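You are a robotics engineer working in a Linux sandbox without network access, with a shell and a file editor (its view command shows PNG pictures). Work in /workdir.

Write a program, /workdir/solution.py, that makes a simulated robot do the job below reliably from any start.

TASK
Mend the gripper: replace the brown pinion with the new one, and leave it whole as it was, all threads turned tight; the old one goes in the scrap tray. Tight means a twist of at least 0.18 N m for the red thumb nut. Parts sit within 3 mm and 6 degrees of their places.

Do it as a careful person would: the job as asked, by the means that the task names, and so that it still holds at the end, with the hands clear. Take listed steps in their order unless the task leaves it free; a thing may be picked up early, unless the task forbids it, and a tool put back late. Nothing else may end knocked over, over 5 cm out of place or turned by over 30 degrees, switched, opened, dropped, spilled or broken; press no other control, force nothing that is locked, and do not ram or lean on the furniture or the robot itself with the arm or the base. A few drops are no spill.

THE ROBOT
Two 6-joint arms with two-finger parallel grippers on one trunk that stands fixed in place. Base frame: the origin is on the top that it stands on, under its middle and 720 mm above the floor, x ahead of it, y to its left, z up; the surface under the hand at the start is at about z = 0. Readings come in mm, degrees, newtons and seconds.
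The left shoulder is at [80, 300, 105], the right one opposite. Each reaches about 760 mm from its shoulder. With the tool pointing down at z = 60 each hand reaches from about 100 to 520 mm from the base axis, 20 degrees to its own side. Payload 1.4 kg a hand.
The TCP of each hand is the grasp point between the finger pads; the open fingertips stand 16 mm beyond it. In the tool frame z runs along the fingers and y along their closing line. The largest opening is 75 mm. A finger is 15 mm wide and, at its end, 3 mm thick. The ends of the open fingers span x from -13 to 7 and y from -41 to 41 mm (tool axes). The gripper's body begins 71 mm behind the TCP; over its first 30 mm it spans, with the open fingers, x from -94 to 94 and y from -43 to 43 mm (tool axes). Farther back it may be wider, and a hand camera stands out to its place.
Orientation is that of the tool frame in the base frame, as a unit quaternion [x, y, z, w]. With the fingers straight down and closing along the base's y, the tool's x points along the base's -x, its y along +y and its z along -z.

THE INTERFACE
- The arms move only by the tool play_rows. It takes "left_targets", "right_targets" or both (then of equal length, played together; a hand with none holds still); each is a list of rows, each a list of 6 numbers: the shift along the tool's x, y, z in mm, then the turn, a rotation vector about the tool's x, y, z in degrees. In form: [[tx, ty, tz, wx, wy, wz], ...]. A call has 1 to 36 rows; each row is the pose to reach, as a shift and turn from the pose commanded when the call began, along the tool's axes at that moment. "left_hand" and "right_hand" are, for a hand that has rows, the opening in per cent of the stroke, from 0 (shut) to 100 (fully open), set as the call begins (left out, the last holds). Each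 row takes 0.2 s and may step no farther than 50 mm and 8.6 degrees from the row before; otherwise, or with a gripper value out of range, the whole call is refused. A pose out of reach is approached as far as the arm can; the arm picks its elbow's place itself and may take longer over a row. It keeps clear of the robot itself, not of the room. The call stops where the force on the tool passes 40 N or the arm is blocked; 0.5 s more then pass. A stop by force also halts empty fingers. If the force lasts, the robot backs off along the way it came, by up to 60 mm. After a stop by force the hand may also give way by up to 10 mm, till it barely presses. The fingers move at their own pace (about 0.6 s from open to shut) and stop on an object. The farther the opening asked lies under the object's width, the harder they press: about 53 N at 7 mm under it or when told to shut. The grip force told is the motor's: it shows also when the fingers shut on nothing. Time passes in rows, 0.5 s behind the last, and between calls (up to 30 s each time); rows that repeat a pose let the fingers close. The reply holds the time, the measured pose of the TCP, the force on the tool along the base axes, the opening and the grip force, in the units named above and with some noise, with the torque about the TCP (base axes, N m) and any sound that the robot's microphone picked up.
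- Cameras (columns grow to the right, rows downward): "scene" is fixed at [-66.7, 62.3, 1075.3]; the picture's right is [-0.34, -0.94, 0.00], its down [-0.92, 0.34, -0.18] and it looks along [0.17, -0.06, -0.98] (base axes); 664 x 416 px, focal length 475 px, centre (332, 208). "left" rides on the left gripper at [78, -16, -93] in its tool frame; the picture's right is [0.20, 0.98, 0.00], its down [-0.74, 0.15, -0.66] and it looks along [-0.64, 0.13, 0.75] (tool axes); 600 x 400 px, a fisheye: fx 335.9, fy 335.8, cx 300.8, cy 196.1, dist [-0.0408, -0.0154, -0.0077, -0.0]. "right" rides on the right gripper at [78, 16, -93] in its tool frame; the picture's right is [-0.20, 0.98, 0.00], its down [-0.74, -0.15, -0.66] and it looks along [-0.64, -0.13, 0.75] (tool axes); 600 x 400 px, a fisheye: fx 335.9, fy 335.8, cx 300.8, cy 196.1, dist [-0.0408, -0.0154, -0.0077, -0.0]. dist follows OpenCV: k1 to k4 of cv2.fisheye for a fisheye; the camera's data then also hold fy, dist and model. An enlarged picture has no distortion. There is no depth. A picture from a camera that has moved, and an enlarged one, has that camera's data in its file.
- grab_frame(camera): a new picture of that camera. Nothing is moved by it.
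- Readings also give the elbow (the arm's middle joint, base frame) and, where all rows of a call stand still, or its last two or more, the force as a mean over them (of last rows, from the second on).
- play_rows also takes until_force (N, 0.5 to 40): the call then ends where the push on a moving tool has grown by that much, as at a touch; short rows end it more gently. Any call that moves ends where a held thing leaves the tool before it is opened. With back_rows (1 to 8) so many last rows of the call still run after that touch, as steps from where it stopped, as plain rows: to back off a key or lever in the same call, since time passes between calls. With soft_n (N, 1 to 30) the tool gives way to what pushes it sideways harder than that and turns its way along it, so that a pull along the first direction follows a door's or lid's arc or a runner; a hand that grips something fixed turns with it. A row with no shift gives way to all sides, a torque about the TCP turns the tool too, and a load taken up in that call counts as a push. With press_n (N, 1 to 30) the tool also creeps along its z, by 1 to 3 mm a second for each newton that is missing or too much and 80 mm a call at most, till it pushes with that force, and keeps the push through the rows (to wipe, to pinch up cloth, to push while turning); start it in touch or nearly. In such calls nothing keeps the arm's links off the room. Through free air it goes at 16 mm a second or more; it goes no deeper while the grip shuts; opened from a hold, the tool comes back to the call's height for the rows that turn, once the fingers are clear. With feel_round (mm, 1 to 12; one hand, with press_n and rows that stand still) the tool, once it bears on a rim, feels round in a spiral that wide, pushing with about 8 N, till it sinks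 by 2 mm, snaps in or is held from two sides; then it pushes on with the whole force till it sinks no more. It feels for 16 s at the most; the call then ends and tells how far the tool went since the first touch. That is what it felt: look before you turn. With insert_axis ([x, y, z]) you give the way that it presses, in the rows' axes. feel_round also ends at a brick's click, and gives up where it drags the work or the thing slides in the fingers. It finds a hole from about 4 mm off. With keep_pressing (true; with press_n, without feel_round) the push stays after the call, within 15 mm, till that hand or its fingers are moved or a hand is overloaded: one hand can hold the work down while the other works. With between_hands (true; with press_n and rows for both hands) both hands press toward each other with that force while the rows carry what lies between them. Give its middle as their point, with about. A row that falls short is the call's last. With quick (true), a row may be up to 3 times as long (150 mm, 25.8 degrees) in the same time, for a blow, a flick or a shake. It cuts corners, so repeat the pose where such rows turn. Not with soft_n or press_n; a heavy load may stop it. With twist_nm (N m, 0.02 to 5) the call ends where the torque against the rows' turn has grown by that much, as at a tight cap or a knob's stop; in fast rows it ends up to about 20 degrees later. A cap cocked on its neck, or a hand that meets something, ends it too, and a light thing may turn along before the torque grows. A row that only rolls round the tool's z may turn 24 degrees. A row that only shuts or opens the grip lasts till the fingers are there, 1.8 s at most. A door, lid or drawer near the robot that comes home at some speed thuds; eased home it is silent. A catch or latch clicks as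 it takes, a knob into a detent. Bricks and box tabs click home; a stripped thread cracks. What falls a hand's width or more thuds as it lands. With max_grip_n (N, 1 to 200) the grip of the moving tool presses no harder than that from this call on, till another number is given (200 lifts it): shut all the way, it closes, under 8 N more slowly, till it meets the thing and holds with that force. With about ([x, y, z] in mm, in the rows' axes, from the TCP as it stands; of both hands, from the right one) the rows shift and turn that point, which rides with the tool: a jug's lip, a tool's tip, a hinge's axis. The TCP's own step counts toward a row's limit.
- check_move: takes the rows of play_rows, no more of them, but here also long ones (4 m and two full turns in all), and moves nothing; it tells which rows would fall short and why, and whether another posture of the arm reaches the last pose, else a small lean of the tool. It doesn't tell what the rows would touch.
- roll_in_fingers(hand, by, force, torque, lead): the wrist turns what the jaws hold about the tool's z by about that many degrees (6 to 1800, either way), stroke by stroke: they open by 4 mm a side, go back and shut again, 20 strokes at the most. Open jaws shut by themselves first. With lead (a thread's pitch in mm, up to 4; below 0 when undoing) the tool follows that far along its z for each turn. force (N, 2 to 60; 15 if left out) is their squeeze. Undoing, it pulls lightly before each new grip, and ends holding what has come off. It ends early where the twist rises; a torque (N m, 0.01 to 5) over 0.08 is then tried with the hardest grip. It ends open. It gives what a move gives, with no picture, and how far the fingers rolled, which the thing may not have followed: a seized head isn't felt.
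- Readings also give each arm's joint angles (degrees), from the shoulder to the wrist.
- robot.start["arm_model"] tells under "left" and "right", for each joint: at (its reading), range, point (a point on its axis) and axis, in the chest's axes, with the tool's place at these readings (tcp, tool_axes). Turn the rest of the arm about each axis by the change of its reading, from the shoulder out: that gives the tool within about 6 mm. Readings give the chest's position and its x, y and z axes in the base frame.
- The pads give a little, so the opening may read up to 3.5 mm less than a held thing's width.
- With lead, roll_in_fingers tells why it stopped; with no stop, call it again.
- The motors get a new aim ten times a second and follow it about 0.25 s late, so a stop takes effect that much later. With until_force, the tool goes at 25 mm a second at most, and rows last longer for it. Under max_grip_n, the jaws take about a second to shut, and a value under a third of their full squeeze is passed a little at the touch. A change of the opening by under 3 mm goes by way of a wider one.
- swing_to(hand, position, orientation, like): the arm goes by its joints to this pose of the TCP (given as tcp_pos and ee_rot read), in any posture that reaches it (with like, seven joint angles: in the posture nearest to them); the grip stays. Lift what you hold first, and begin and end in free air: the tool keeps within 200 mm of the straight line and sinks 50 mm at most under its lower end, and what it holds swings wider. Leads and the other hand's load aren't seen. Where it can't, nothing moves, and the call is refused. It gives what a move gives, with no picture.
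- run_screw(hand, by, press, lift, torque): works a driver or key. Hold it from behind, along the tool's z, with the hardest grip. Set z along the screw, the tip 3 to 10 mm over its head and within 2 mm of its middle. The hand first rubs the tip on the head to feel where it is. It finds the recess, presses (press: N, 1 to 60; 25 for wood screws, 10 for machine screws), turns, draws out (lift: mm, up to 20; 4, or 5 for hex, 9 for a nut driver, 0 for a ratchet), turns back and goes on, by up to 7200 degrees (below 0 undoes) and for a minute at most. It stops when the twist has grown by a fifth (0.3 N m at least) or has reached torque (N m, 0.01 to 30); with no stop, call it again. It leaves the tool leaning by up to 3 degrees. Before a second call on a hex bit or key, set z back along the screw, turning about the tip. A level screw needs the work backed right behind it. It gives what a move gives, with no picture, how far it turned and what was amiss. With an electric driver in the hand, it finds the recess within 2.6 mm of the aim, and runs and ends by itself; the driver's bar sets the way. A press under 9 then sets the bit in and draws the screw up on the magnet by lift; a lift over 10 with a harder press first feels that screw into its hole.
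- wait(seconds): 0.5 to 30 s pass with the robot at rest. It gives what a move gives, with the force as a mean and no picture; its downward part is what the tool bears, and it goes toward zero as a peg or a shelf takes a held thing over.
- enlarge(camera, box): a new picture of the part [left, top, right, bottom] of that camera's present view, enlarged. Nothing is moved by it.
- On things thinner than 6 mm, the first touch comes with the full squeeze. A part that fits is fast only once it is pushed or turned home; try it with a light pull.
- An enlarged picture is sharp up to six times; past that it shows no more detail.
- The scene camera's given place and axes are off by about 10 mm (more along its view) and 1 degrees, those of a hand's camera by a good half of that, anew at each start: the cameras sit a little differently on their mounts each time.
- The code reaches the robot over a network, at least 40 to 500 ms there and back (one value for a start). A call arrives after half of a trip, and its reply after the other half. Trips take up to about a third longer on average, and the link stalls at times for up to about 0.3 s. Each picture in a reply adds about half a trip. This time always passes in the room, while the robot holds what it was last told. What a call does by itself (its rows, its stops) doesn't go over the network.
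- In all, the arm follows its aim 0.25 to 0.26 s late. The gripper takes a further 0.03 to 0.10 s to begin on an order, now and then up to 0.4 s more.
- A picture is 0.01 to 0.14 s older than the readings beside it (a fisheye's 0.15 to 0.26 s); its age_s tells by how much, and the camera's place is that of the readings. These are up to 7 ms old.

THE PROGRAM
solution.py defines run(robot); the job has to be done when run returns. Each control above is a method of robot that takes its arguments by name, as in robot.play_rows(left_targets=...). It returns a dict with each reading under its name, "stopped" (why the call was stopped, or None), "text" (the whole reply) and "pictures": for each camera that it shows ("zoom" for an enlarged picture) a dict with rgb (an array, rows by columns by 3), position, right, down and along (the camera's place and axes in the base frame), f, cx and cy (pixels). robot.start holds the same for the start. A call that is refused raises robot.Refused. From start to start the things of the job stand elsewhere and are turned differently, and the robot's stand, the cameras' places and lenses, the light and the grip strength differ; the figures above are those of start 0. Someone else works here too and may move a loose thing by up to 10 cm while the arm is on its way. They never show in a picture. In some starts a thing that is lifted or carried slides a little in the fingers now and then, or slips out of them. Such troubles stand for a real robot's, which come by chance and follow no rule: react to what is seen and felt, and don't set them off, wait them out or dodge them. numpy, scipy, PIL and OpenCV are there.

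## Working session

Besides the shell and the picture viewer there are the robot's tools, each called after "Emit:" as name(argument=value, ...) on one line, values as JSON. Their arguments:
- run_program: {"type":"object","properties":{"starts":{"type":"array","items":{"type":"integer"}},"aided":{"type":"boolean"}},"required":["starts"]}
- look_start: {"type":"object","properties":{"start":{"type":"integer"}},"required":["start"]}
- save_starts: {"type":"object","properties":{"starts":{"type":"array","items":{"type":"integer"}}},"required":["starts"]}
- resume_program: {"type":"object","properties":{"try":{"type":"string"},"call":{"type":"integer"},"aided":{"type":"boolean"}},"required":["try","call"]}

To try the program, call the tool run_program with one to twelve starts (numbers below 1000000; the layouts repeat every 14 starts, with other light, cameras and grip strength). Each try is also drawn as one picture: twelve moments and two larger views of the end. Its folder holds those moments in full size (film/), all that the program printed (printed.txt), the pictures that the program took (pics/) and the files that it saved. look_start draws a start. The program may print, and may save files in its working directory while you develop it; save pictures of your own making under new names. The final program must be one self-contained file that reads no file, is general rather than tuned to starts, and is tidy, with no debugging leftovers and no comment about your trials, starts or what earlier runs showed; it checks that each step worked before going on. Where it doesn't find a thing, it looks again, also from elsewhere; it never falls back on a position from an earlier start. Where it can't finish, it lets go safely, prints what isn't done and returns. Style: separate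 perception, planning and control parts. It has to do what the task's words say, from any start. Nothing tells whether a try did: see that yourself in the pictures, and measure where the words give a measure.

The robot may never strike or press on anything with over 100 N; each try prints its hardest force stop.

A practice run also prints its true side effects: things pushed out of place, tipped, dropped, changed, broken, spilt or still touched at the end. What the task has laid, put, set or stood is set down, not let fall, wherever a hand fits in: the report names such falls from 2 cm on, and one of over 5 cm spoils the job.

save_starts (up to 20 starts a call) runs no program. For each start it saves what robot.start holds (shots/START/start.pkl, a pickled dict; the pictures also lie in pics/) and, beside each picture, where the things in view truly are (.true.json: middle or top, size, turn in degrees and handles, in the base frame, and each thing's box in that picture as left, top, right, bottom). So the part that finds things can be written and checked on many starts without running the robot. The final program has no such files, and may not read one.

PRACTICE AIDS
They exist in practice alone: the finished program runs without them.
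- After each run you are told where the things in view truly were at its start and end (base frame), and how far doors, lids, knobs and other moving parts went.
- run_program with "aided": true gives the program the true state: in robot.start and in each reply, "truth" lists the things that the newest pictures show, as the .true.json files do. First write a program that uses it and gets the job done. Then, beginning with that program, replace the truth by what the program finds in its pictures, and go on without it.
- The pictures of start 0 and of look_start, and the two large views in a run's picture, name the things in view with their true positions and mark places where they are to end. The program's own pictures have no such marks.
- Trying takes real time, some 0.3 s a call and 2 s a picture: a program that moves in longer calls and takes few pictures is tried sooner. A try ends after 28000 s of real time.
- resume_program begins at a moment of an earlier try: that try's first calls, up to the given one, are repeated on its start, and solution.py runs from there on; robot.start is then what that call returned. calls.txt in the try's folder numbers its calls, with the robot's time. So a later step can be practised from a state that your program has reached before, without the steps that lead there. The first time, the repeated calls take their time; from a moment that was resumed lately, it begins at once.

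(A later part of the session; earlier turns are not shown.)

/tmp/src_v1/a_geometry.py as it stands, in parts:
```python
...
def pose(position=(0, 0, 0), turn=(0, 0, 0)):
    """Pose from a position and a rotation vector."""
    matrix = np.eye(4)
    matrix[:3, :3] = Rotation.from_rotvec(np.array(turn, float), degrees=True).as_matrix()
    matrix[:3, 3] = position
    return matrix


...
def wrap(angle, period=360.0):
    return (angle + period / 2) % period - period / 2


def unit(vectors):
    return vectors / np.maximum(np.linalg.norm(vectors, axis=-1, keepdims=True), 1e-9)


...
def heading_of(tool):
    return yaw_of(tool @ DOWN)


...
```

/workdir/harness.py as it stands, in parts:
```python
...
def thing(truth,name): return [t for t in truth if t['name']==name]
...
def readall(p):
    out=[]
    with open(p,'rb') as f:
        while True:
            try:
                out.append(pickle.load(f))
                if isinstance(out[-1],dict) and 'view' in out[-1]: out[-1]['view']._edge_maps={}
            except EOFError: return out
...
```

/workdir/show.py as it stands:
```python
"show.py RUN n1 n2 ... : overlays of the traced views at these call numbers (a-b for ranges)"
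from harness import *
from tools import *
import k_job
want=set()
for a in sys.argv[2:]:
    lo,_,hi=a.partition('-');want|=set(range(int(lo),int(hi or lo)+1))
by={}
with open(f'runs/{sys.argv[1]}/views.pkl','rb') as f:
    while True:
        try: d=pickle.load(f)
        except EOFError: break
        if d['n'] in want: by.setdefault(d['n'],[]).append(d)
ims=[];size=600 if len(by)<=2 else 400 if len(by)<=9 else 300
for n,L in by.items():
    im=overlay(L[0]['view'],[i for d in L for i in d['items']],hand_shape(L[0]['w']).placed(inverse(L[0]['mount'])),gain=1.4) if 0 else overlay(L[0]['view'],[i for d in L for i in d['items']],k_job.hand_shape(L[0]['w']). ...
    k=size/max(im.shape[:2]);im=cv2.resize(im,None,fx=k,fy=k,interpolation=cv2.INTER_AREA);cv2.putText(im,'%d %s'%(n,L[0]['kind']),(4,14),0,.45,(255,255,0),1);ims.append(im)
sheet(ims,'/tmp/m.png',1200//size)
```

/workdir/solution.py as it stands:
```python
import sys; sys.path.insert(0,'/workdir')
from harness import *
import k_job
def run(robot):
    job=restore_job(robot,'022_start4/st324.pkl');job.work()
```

```bash
cd /workdir && grep -v "every row is in reach" runs/023_start4/log.txt | sed 's/; nut 291,-433,16 y-11//; s/; nut 140,-462,16 y-159//' | cut -c1-210
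```

```text
== #324 t637 real870 take out the brown pinion | body 217,-351,31 y-117
  #329 close gripper s0.66 n622 [ 0.88 -0.74 -0.12  0.17  0.04 -0.03]
  #329 fitted brown pinion s0.77 n114 [-0.14 -0.01 -0.08 -0.38 -0.06 -1.06]
   close_on [-0.01  0.54  0.17  0.13 -0.03  0.04]
  #336 held brown pinion s0.60 n592 [ 0.15 -0.05  0.03  0.25 -0.19  1.33]
  #341 close scrap tray s0.71 n170 [-7.36  0.13 -0.99  0.3   1.54 -1.21]
  #342 held brown pinion s0.62 n593 [ 0.   -0.13 -0.18  0.02 -0.04  0.03]
   touch at 2.1 [-0.1  0.   5.1]
== #352 t682 real926 put in the new pinion | body 217,-351,31 y-117
  #359 close new pinion s0.80 n445 [  0.74   2.48  -0.43   0.03   0.02 -30.36]
  #362 close new pinion s0.80 n424 [ 0.15 -0.45  0.19  0.05 -0.03 -0.11]
   close_on [-0.07 -0.1  -0.78 -0.13 -0.13 -0.  ]
  #370 held new pinion s0.72 n583 [-0.14  0.6   0.13  0.25 -0.12  0.17]
  #374 close gripper s0.66 n477 [ 0.13  0.1  -0.09 -0.02 -0.08  0.07]
  #375 held new pinion s0.72 n586 [-0.02  0.11  0.15 -0.16  0.23 -0.13]
  #378 track s0.67 n574 [-0.03  0.18  0.31  0.08  0.02 -0.08]
  #378 held new pinion s0.82 n164 [ 0.    0.11  0.33 -0.85 -0.23  0.02]
   settled 2 [ 0.09 -0.03  0.07  0.26  0.21  0.26]
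   sink [ 0.13 -0.23 -0.66  0.15  0.14  0.06] [-1.2  0.   1.7] body 217,-351,31 y-117; pini 217,-351,39 y63 t1; jaw 247,-479,24 y140; jaw 71,-488,24 y96; cove 215,-165,8 y-138
   sink [ 0.29 -0.26 -0.35  0.17  0.2   0.06] [1.  0.2 1.4] body 217,-351,31 y-117; pini 217,-351,36 y63 t1; jaw 247,-479,24 y140; jaw 71,-488,24 y96; cove 215,-165,8 y-138
   sink [-0.08 -0.15 -2.29  0.09  0.11 -0.16] [0.9 1.  5.4] body 217,-351,31 y-117; pini 217,-351,33 y63 t1; jaw 247,-479,24 y140; jaw 71,-488,24 y96; cove 215,-165,8 y-138
  #388 track s0.65 n613 [-0.24  0.59 -0.02 -0.02  0.04  0.  ]
  #388 fitted new pinion s0.83 n168 [-0.21  0.25  0.8  -0.38 -0.17 -0.02]
== #388 t738 real992 put in the jaw | body 217,-351,31 y-117
  #394 close jaw s0.78 n283 [-0.74 -0.01 -0.26  0.04  0.07  0.05]
   close_on [ 0.16 -0.16  0.79 -0.16 -0.34 -0.13]
  #401 held jaw s0.69 n294 [-0.11 -0.    0.1   0.14  0.08 -0.12]
  #404 close gripper s0.69 n579 [-0.94 -0.03  0.5  -0.35  0.06  0.04]
  #405 held jaw s0.69 n293 [-0.2  -0.14 -0.03 -0.19  0.38  0.01]
  #408 track s0.64 n616 [ 0.32 -0.62 -0.07 -0.01 -0.18 -0.03]
  #408 held jaw s0.72 n269 [0.06 0.02 0.02 0.04 0.01 0.03]
   settled 3 [-0.04 -0.13 -0.63  0.17 -0.25 -0.11]
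   sink [-0.73 -0.38 -0.99  0.12  0.03 -0.17] [1.5 1.9 1.1] body 217,-351,31 y-117; pini 217,-351,33 y63; jaw 233,-346,66 y-117 t1; jaw 71,-488,24 y96; cove 215,-165,8 y-138
  #414 track s0.65 n616 [ 0.05  0.11 -0.01 -0.03 -0.07 -0.06]
  #414 held jaw s0.71 n264 [-0.03  0.01  0.01  0.01  0.05  0.  ]
   settled 1 [ 0.23 -0.04  0.04  0.19 -0.3  -0.15]
   sink [-0.55 -0.35 -0.18  0.11  0.25 -0.17] [ 2.3  0.6 -0.2] body 217,-351,31 y-117; pini 217,-351,33 y63; jaw 233,-346,58 y-117 t1; jaw 71,-488,24 y96; cove 215,-165,8 y-138
   sink [-0.1  -0.3   0.96  0.16 -0.32 -0.26] [-0.7  2.  -0.1] body 217,-351,31 y-117; pini 217,-351,33 y60; jaw 232,-346,55 y-117 t1; jaw 71,-488,24 y96; cove 215,-165,8 y-138
   sink [-0.57 -0.68 -1.23 -0.12  0.21 -0.29] [1.5 0.7 2.7] body 217,-351,31 y-117; pini 217,-351,33 y60; jaw 233,-346,52 y-117; jaw 71,-488,24 y96; cove 215,-165,8 y-138
  #423 track s0.61 n675 [-0.09  0.56 -0.05  0.06  0.22 -0.01]
  #423 fitted jaw s0.73 n204 [-0.19  0.09 -0.64 -0.15  0.37  0.09]
== #423 t790 real1050 put in the jaw | body 217,-351,31 y-117
   #424 check_move None ['right hand would fall short: row 6, 7, 8 (row 6: joint 6 at its end (1 is at the shoulder); short by 10.0 mm and 137.0 degrees; another posture of the arm reaches the last pose)']
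  #428 close jaw s0.77 n271 [-0.44 -0.43 -0.57  0.03  0.03  0.09]
   close_on [ 0.24  0.4  -0.54 -0.13 -0.1   0.09]
  #435 held jaw s0.73 n297 [ 0.72  0.25 -0.04  0.69  0.05 -0.33]
   parking jaw [ 230. -475.] yaw 134 cost 128
   touch at -0.9 [ 1.4 -0.9  3.9]
  #450 close jaw s0.79 n280 [ 0.7   0.2  -0.41  0.12 -0.14 -0.01]
== #450 t830 real1099 put in the jaw | body 217,-351,31 y-117
  #454 close jaw s0.78 n280 [-0.75  0.14 -0.33  0.13  0.09  0.01]
   close_on [ 0.42  0.14 -0.71 -0.08  0.03  0.21]
  #460 held jaw s0.72 n294 [ 0.29  0.38 -0.02  0.36 -0.22 -0.49]
  #463 close gripper s0.62 n632 [ 1.49 -1.83  0.15 -0.13 -0.45  0.07]
  #464 held jaw s0.68 n297 [-0.62 -0.19 -0.37 -1.69  0.75  0.27]
  #467 track s0.59 n696 [ 0.28 -0.2   0.21 -0.02 -0.05  0.03]
  #467 held jaw s0.73 n274 [ 0.09  0.05 -0.03  0.34 -0.09 -0.01]
   settled 1 [-0.18  0.07 -0.02 -0.21 -0.21 -0.19]
   sink [-0.38  0.13  0.02 -0.03 -0.04  0.22] [ 2.  -1.8  1.6] body 217,-351,31 y-117; pini 217,-351,33 y60; jaw 233,-346,52 y-117; jaw 203,-357,65 y62 t1; cove 215,-165,8 y-138
  #471 track s0.60 n698 [-0.11 -0.16  0.03 -0.17 -0.02 -0.05]
  #471 held jaw s0.72 n269 [ 0.01 -0.02  0.06 -0.08  0.09  0.05]
   settled 6 [ 0.35 -0.44 -0.27 -0.43 -0.43 -0.12]
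   sink [ 0.03 -0.03 -1.08  0.   -0.05 -0.03] [ 1.7 -1.2  1.4] body 217,-351,31 y-117; pini 217,-351,33 y60; jaw 233,-346,52 y-117; jaw 202,-356,59 y62 t1; cove 215,-165,8 y-138
   sink [-0.26  0.17 -0.91  0.05  0.02 -0.06] [ 0.9 -0.8  1.6] body 217,-351,31 y-117; pini 217,-351,33 y60; jaw 233,-346,52 y-117; jaw 203,-357,57 y62 t1; cove 215,-165,8 y-138
   sink [-0.2   0.14 -1.13 -0.01 -0.06  0.08] [-0.1  0.1  2.9] body 217,-351,31 y-117; pini 217,-351,33 y60; jaw 233,-346,52 y-117; jaw 203,-357,52 y62 t1; cove 215,-165,8 y-138
  #485 track s0.65 n741 [-0.37  0.76 -0.21  0.24  0.09 -0.07]
  #485 fitted jaw s0.79 n201 [ 0.37  0.19 -0.46  0.08  0.35 -0.11]
== #485 t880 real1172 put in the cover | body 217,-351,31 y-117
   #486 check_move None ['right hand would fall short: row 7, 8, 9 (row 7: joint 6 at its end (1 is at the shoulder); short by 9.0 mm and 144.0 degrees; another posture of the arm reaches the last pose)']
  #493 close cover s0.79 n504 [ 0.66  0.39 -0.61  0.06 -0.04 -0.02]
   close_on [-0.25 -0.15  0.31  0.23  0.01 -0.18]
  #498 held cover s0.76 n454 [ 0.31  0.31  0.4   0.16  0.   -0.08]
  #502 close gripper s0.66 n529 [ 0.25  0.49 -0.35  0.84 -0.36  0.16]
  #503 held cover s0.66 n452 [ 0.   -0.15  0.01  0.29  0.16  0.13]
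  #506 track s0.53 n308 [ 0.14  0.06  0.84 -0.23  0.02  0.02]
  #506 held cover s0.68 n491 [ 0.05  0.05  0.13 -0.54 -0.12 -0.05]
   settled 1 [-0.26 -0.15  0.5  -0.1   0.1  -0.22]
   sink [-0.58  0.18 -0.09 -0.21 -0.07  0.1 ] [0.6 0.2 0.5] body 217,-351,31 y-117; pini 217,-351,33 y60; jaw 233,-346,52 y-117; jaw 202,-356,52 y62; cove 218,-352,80 y62 t1
  #510 track s0.58 n300 [-0.05 -0.34  0.26 -0.38  0.   -0.  ]
  #510 held cover s0.69 n491 [ 0.    0.01 -0.    0.01  0.02 -0.  ]
   settled 6 [-0.68 -0.09  0.08 -0.01  0.01 -0.25]
   sink [-0.12 -0.55  0.05 -0.06  0.04 -0.09] [ 1.9 -0.3  0.3] body 217,-351,31 y-117; pini 217,-351,33 y60; jaw 233,-346,52 y-117; jaw 202,-356,52 y62; cove 217,-351,65 y63
   sink [-0.12 -0.05 -0.06  0.02 -0.16  0.06] [-1.   0.5 -0.2] body 217,-351,31 y-117; pini 217,-351,33 y60; jaw 233,-346,52 y-117; jaw 202,-356,52 y62; cove 217,-351,63 y63
   sink [-0.4   0.07 -0.56  0.   -0.13 -0.02] [ 0.1 -0.3 -0.2] body 217,-351,31 y-117; pini 217,-351,33 y60; jaw 233,-346,52 y-117; jaw 202,-356,52 y62; cove 217,-351,60 y63
   sink [-0.32 -0.12 -0.56  0.06  0.02 -0.03] [ 0.5 -1.5  0.3] body 217,-351,31 y-117; pini 217,-351,33 y60; jaw 233,-346,52 y-117; jaw 202,-356,52 y62; cove 217,-351,56 y63
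   sink [-0.6   0.14 -1.03  0.13  0.09 -0.04] [0.6 0.6 2.3] body 217,-351,31 y-117; pini 217,-351,33 y60; jaw 233,-346,52 y-117; jaw 202,-356,52 y62; cove 218,-352,53 y63
  #526 track s0.64 n419 [-0.25  0.64 -0.25  0.16  0.32 -0.13]
  #526 fitted cover s0.72 n476 [-0.43 -0.4  -1.17  0.46  0.05 -0.02]
== #526 t946 real1265 put in the thumb nut | body 217,-351,31 y-117
  #531 close thumb nut s0.75 n214 [ 0.01 -0.24 -0.31 -0.27  0.15 44.8 ]
   close_on [-0.5  -1.17 -0.04 -0.48  0.02 -0.16]
  #536 held thumb nut s0.54 n281 [ 0.77  0.25  0.09 -0.63  0.6   0.36]
  #540 close gripper s0.73 n731 [ 0.49  0.58  0.23 -0.22 -0.17  0.21]
  #541 held thumb nut s0.55 n284 [ 0.06  0.05  0.01 -0.05 -0.13  0.18]
  #544 track s0.70 n776 [-0.39 -1.11 -0.66 -0.37  0.09 -0.03]
  #544 held thumb nut s0.90 n71 [-0.2  -0.78 -1.03 -0.15 -0.2  -0.22]
   settled 4 [ 0.08 -0.2  -0.21 -0.26  0.02  0.05]
   sink [ 0.06  0.13 -0.61  0.01 -0.03  0.02] [ 0.7 -1.3  1.8] body 217,-351,31 y-117; pini 217,-351,33 y60; jaw 233,-346,52 y-117; jaw 202,-356,52 y62; cove 217,-351,53 y63; nut 190,-402,76 y-116 t1
   sink [-0.05  0.42 -0.86  0.12  0.04  0.06] [ 0.6 -0.6  2.2] body 217,-352,31 y-117; pini 217,-352,33 y60; jaw 233,-346,52 y-117; jaw 202,-357,52 y62; cove 217,-352,53 y63; nut 190,-403,75 y-116
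   sweep -162.07111495131255 85.92888504868745 bearing -38
   stroke -120 rise 5.67 [-0.59 -0.85  0.59  0.02  0.42  0.  ] w 23.7 tw 0.03 t 984.3 body 217,-352,31 y-118; nut 190,-403,75 y125
   hold [ 0.16  0.53 -0.8  -0.05  0.35  0.  ]
   stroke -180 rise 5.17 [ 0.73  0.73  0.04  0.44 -0.46  0.  ] w 23.3 tw 0.06 t 995.9 body 217,-352,31 y-118; nut 190,-403,74 y-58
   hold [-0.01  0.76 -0.11 -0.02 -0.21  0.  ]
   stroke -180 rise 4.67 [ 0.44  0.75  0.17  0.39 -0.14 -0.  ] w 23.3 tw 0.02 t 1006.8 body 217,-352,31 y-118; nut 190,-403,74 y121
  #563 track s0.66 n785 [-1.37 -0.52 -0.27  0.1   0.48 -0.21]
   hold [ 0.9  -0.7   0.51 -0.17  0.27  0.  ]
   stroke -225 rise 4.04 [ 0.62 -0.41  0.81  0.16 -0.3   0.  ] w 24.8 tw 0.05 t 1022.6 body 217,-352,31 y-118; nut 190,-403,73 y-103
   hold [-0.06  0.88 -0.9   0.06  0.25  0.  ]
   stroke -225 rise 3.42 [-0.88 -1.48 -0.46 -0.06 -0.01 -0.  ] w 24.8 tw -0.02 t 1034.7 body 217,-352,31 y-118; nut 190,-403,72 y33
   hold [ 0.59  0.85 -0.89  0.19  0.01 -0.  ]
   stroke -225 rise 2.79 [-0.23 -1.12  1.09  0.04  0.18  0.  ] w 24.8 tw 0.10 t 1048.3 body 217,-352,31 y-118; nut 190,-403,72 y170
  #579 track s0.70 n763 [ 0.76  0.08  0.58 -0.05 -0.47 -0.17]
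  #579 fitted thumb nut s0.78 n79 [-0.05 -0.04  1.88  0.06 -0.05 17.46]
   hold [ 0.79  0.86 -0.14  0.18  0.11 -0.  ]
   stroke -180 rise 2.29 [ 0.14 -0.3   1.34  0.16 -0.36  0.  ] w 23.7 tw 0.03 t 1062.4 body 217,-352,31 y-118; nut 190,-403,71 y-12
   hold [-0.16  0.04  0.45  0.01  0.03  0.  ]
   stroke -180 rise 1.79 [ 0.36 -0.16  0.79 -0.   -0.39  0.  ] w 23.7 tw 0.09 t 1074.3 body 217,-352,31 y-118; nut 190,-403,71 y169
  #589 track s0.63 n798 [-0.93  0.19 -0.81  0.29  0.55  0.14]
   hold [ 0.73  0.41 -0.42 -0.04 -0.07  0.  ]
   stroke -180 rise 1.29 [-0.16 -0.96  0.07  0.11 -0.19  0.  ] w 23.3 tw 0.03 t 1086.4 body 217,-352,31 y-117; nut 190,-403,70 y-12
   hold [-0.05  0.48  0.37  0.06 -0.03 -0.  ]
   stroke -180 rise 0.79 [ 0.1  -0.73  0.53 -0.14 -0.13 -0.  ] w 23.7 tw 0.02 t 1097.3 body 217,-352,31 y-117; nut 190,-403,70 y169
  #598 track s0.63 n802 [0.03 0.15 0.04 0.13 0.02 0.19]
   hold [ 0.01 -0.41 -0.25 -0.07 -0.06 -0.  ]
   press -14 twist 0.06 j6 lead 0.95 [-1.4  1.2 17.5] body 217,-352,31 y-117; nut 190,-403,70 y157
   press -28 twist 0.06 j6 lead 0.66 [-0.9  3.9 18.9] body 217,-352,31 y-117; nut 190,-403,70 y143
   press -42 twist 0.07 j6 lead 0.48 [ 0.6  2.8 19.7] body 217,-352,31 y-117; nut 190,-403,70 y129
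   press -56 twist 0.04 j6 lead 0.74 [ 1.1  3.4 19.2] body 217,-352,31 y-117; nut 190,-403,70 y115
   press -70 twist 0.02 j6 lead 0.45 [-0.7  2.4 19.9] body 217,-352,31 y-117; nut 190,-403,70 y101
   press -84 twist -0.01 j6 lead 0.41 [ 0.1  2.9 19.4] body 217,-352,31 y-117; nut 190,-403,70 y87
   press -98 twist 0.01 j6 lead 0.39 [-0.7  4.  19.5] body 217,-352,31 y-117; nut 190,-403,70 y73
   press -112 twist 0.02 j6 lead 0.25 [ 0.5  4.4 19.7] body 217,-352,31 y-117; nut 190,-403,69 y58
   press -126 twist -0.00 j6 lead 0.10 [-0.9  3.2 19.7] body 217,-352,31 y-117; nut 190,-403,69 y45
   press -140 twist 0.01 j6 lead 0.03 [ 1.9  0.6 22.1] body 217,-352,31 y-117; nut 190,-403,69 y31
   press -154 twist 0.03 j6 lead 0.12 [ 1.1  1.5 22.5] body 217,-352,31 y-117; nut 190,-403,69 y17
   press -168 twist 0.05 j6 lead 0.20 [ 3.2  3.9 21.5] body 217,-352,31 y-117; nut 190,-404,69 y3
   press -182 twist -0.04 j6 lead 0.38 [ 2.8  2.6 21.9] body 217,-352,31 y-117; nut 190,-404,69 y-11
   press -196 twist -0.00 j6 lead 0.41 [ 3.6  1.1 23.5] body 217,-352,31 y-118; nut 190,-404,69 y-25
   press -210 twist 0.02 j6 lead 0.67 [ 4.8  2.  21.6] body 217,-352,31 y-118 t1; nut 190,-404,69 y-39 t1
   press -224 twist -0.06 j6 lead 0.71 [ 4.3  1.5 21.1] body 217,-353,31 y-118; nut 190,-404,69 y-53
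   press -238 twist 0.01 j6 lead 0.76 [ 3.6  0.2 22.4] body 218,-353,31 y-119; nut 189,-403,69 y-67
   press -252 twist -0.02 j6 lead 0.79 [ 1.5 -0.9 20.6] body 218,-353,31 y-119; nut 189,-404,69 y-81
  #622 track s0.72 n742 [-1.14 -1.84  1.06 -0.31 -0.47 -2.14]
   hold [ 0.58  0.52  0.29 -0.04  0.01  0.  ]
   press -14 twist 0.07 j6 lead 0.77 [-1.5  2.8 18.4] body 218,-353,31 y-119; nut 189,-404,69 y-94
   press -28 twist 0.03 j6 lead 0.42 [-1.   4.3 17. ] body 218,-353,31 y-119; nut 189,-404,69 y-108
   press -42 twist 0.02 j6 lead 0.30 [-0.2  2.7 19. ] body 218,-353,31 y-119; nut 189,-404,69 y-122
   press -56 twist 0.04 j6 lead 0.47 [ 0.7  3.3 18.8] body 218,-353,31 y-119; nut 189,-404,69 y-136
   press -70 twist 0.15 j6 lead 0.93 [ 0.1  2.4 17.9] body 218,-353,31 y-119; nut 189,-404,69 y-149
   press -73 twist 0.15 j6 lead 0.96 [-0.4  4.8 18.2] body 218,-353,31 y-119; nut 189,-404,69 y-152
   press -76 twist 0.19 j6 lead 1.21 [ 0.   4.2 18.8] body 218,-354,31 y-120; nut 189,-404,69 y-154
   press -79 twist 0.28 j6 lead 1.32 [ 1.2  3.3 19.7] body 218,-354,31 y-120; nut 189,-404,69 y-156
   press -82 twist 0.16 j6 lead 1.48 [-1.   4.3 19.5] body 219,-355,31 y-121; nut 189,-404,69 y-159
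   press -85 twist 0.26 j6 lead 1.72 [ 1.5  4.2 19.3] body 219,-355,31 y-121; nut 189,-404,69 y-160
   press -88 twist 0.27 j6 lead 1.76 [-0.8  4.6 19.1] body 219,-355,31 y-122; nut 188,-404,69 y-163
   press -91 twist 0.21 j6 lead 1.42 [ 0.1  4.1 19.2] body 219,-355,31 y-122 t1; nut 188,-405,69 y-163 t1
   press -94 twist 0.21 j6 lead 1.31 [ 0.7  3.2 19.7] body 220,-356,31 y-123 t1; nut 188,-405,69 y-165 t1
   press -97 twist 0.21 j6 lead 1.64 [ 1.1  3.5 19.3] body 221,-358,31 y-125 t1; nut 187,-405,69 y-167 t1
   press -100 twist 0.30 j6 lead 1.54 [-0.4  3.7 18.2] body 221,-358,31 y-125; nut 187,-405,69 y-169
   press -103 twist 0.34 j6 lead 2.02 [ 1.   3.8 19.6] body 222,-358,31 y-127; nut 187,-405,69 y-172
  #645 track s0.27 n901 [-2.07 -4.57 -0.84  0.02  0.05 -3.44]
```

View /workdir/runs/023_start4/film.png

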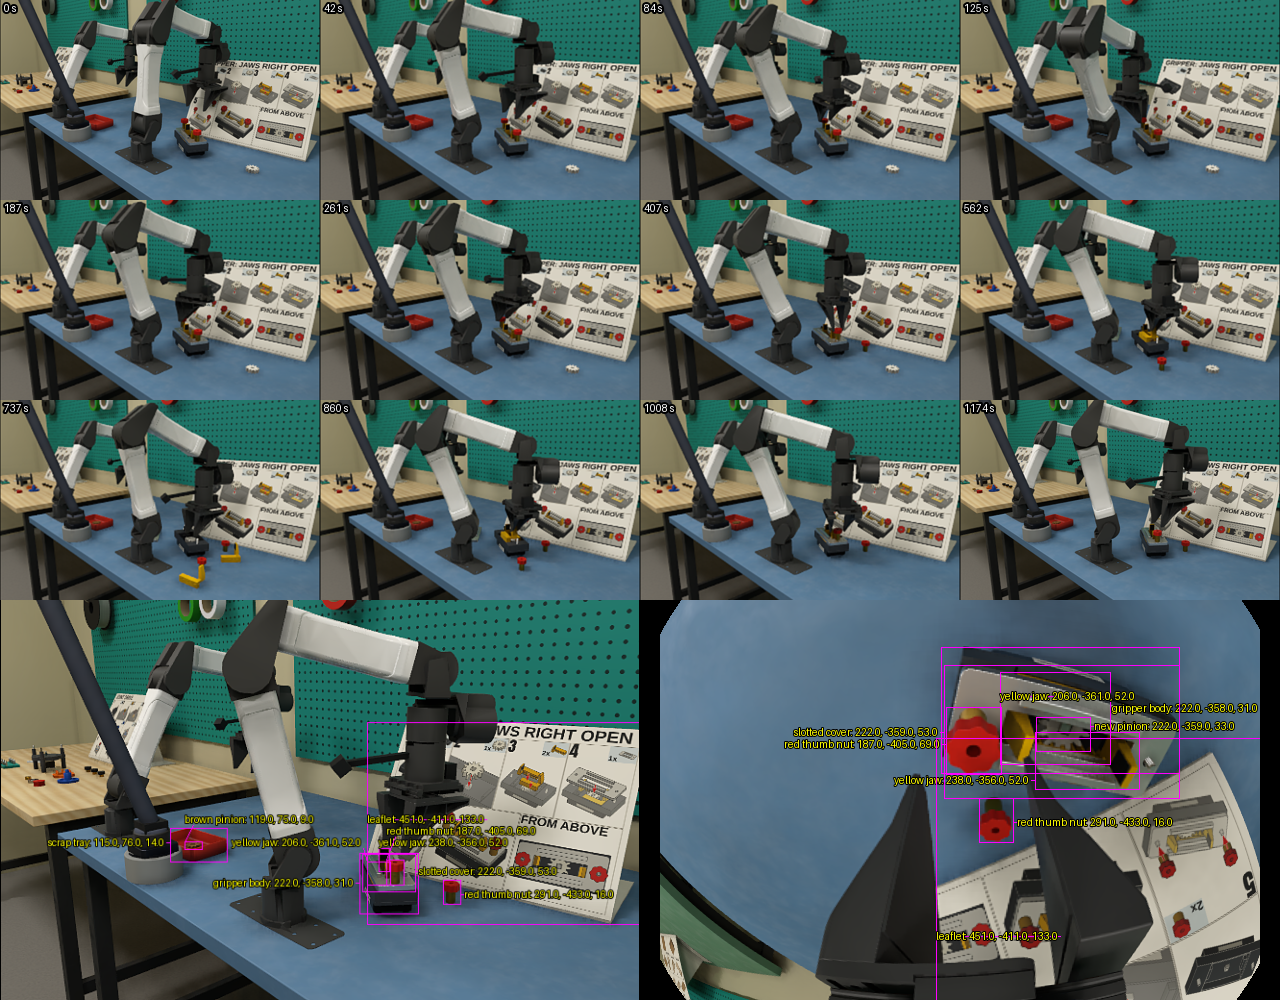

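```bash
cd /workdir
cat > /tmp/q.py <<'E'
import sys; sys.path.insert(0,'/workdir')
from harness import *
from k_job import *
def show(run,lo,hi,nutxy):
    C=readall('runs/%s/calls.pkl'%run)
    print(run,[k for k in C[-3][3] if k.startswith('right')])
    for c in C:
        n,k,a,r=c
        if lo<=n<=hi and k=='play_rows':
            T=pose(r['right_tcp_pos'],Rotation.from_quat(r['right_ee_rot']).as_rotvec(True))
            b=thing(r['truth'],'gripper body')[0];nu=min(thing(r['truth'],'red thumb nut'),key=lambda t:np.hypot(t['centre'][0]-nutxy[0],t['centre'][1]-nutxy[1]))
            u=unit(np.r_[np.array(b['centre'][:2])-nu['centre'][:2],0]);v=np.cross((0,0,1),u)
            B=np.array([u,v,(0,0,1)])
            print(n,'p',B@(T[:3,3]-np.r_[nutxy,0]),'zaxis',np.degrees(B@T[:3,2])[:2],'hd-body %.0f'%wrap(heading_of(T)-b['yaw'],180),'F',B@r['right_force'],'M',B@r['right_ft_torque'],'w',r['right_gripper_width'],b['yaw'],b['tilt'],nu['yaw'])
show('023_start4',624,643,(189,-404))
E
python3 /tmp/q.py | cut -c1-330; ls runs/014_start4; grep -n "press\|PRESS\|def " runs/014_start4/solution.py | head -20
```

```text
023_start4 ['right_tcp_pos', 'right_ee_rot', 'right_force', 'right_mean force', 'right_ft_torque', 'right_gripper_width', 'right_gripper_force', 'right_joint angles', 'right_elbow', "right joints allow a turn about the tool's z of"]
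624 p [-2.02 -0.69 95.8 ] zaxis [-1.53  0.47] hd-body 26 F [0.34 0.42 0.6 ] M [-0.01  0.03  0.  ] w 24.1 -119.0 0 -81.0
625 p [-1.09  0.3  93.1 ] zaxis [-1.34  1.49] hd-body 26 F [ 0.52 -1.32 20.6 ] M [-0.07 -0.29 -0.03] w 24.1 -119.0 0 -81.0
626 p [-1.5   0.41 93.2 ] zaxis [-1.55  1.31] hd-body 12 F [ 1.69  2.69 18.4 ] M [-0.45 -0.14  0.11] w 24.1 -119.0 0 -94.0
627 p [-1.61  0.   93.3 ] zaxis [-1.71  1.15] hd-body -2 F [ 3.24  2.99 17.  ] M [-0.18 -0.31  0.07] w 24.1 -119.0 0 -108.0
628 p [-1.75  0.04 93.2 ] zaxis [-1.7   1.18] hd-body -16 F [ 2.25  1.51 19.  ] M [ 0.1  -0.29  0.06] w 24.1 -119.0 0 -122.0
629 p [-2.36 -0.31 93.2 ] zaxis [-2.03  1.2 ] hd-body -30 F [ 3.21  1.02 18.8 ] M [-0.06 -0.2   0.08] w 24.1 -119.0 0 -136.0
630 p [-2.82 -0.11 93.2 ] zaxis [-2.15  1.22] hd-body -43 F [ 2.14  1.1  17.9 ] M [ 0.17 -0.24  0.19] w 24.1 -119.0 0 -149.0
631 p [-3.06  0.33 93.6 ] zaxis [-2.21  1.2 ] hd-body -46 F [ 3.97  2.72 18.2 ] M [ 0.02 -0.23  0.19] w 24.1 -119.0 0 -152.0
632 p [-3.2   0.34 93.7 ] zaxis [-2.25  1.33] hd-body -48 F [ 3.63  2.11 18.8 ] M [ 0.12 -0.25  0.23] w 24.1 -120.0 0 -154.0
633 p [-3.72  0.04 94.1 ] zaxis [-2.34  1.16] hd-body -51 F [ 3.46  0.62 19.7 ] M [ 0.16 -0.28  0.32] w 23.7 -120.0 0 -156.0
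634 p [-4.26  0.44 93.7 ] zaxis [-2.28  1.49] hd-body -53 F [ 3.15  3.1  19.5 ] M [ 0.06 -0.2   0.2 ] w 23.7 -121.0 0 -159.0
635 p [-4.14  0.63 94.  ] zaxis [-2.54  1.35] hd-body -55 F [ 4.37  0.91 19.3 ] M [ 0.19 -0.27  0.3 ] w 23.7 -121.0 0 -160.0
636 p [-4.51  0.58 93.9 ] zaxis [-2.58  1.47] hd-body -57 F [ 3.46  3.14 19.1 ] M [ 0.22 -0.22  0.31] w 23.7 -122.0 0 -163.0
637 p [-4.62  0.43 93.7 ] zaxis [-2.66  1.35] hd-body -60 F [ 3.54  2.08 19.2 ] M [ 0.16 -0.2   0.25] w 23.3 -122.0 1 -163.0
638 p [-4.91  0.38 93.5 ] zaxis [-2.76  1.31] hd-body -63 F [ 3.06  1.16 19.7 ] M [ 0.3  -0.21  0.25] w 23.3 -123.0 1 -165.0
639 p [-5.45  0.37 93.4 ] zaxis [-2.98  1.12] hd-body -63 F [ 3.48  1.16 19.3 ] M [ 0.35 -0.19  0.25] w 22.9 -125.0 1 -167.0
640 p [-5.07  0.53 93.3 ] zaxis [-3.07  1.39] hd-body -66 F [ 2.76  2.49 18.2 ] M [ 0.13 -0.24  0.34] w 22.9 -125.0 0 -169.0
641 p [-5.6   0.82 93.2 ] zaxis [-2.9   1.38] hd-body -67 F [ 3.65  1.47 19.6 ] M [ 0.19 -0.23  0.38] w 22.9 -127.0 0 -172.0
642 p [-4.35  1.59 94.2 ] zaxis [-2.93  1.6 ] hd-body -67 F [0.18 3.4  0.  ] M [-0.14  0.2   0.08] w 22.9 -127.0 0 -172.0
643 p [-4.25  1.69 94.3 ] zaxis [-2.81  1.69] hd-body -67 F [-0.65  1.88 -0.6 ] M [ 0.   -0.02  0.02] w 42.2 -127.0 0 -172.0
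calls.pkl
calls.txt
film
film.png
log.txt
pics
printed.txt
solution.py
4:def run(robot):
9:    def aim(d,F):
```

```bash
cd /workdir && python3 show.py 023_start4 536 336
```

```text
(no output)
```

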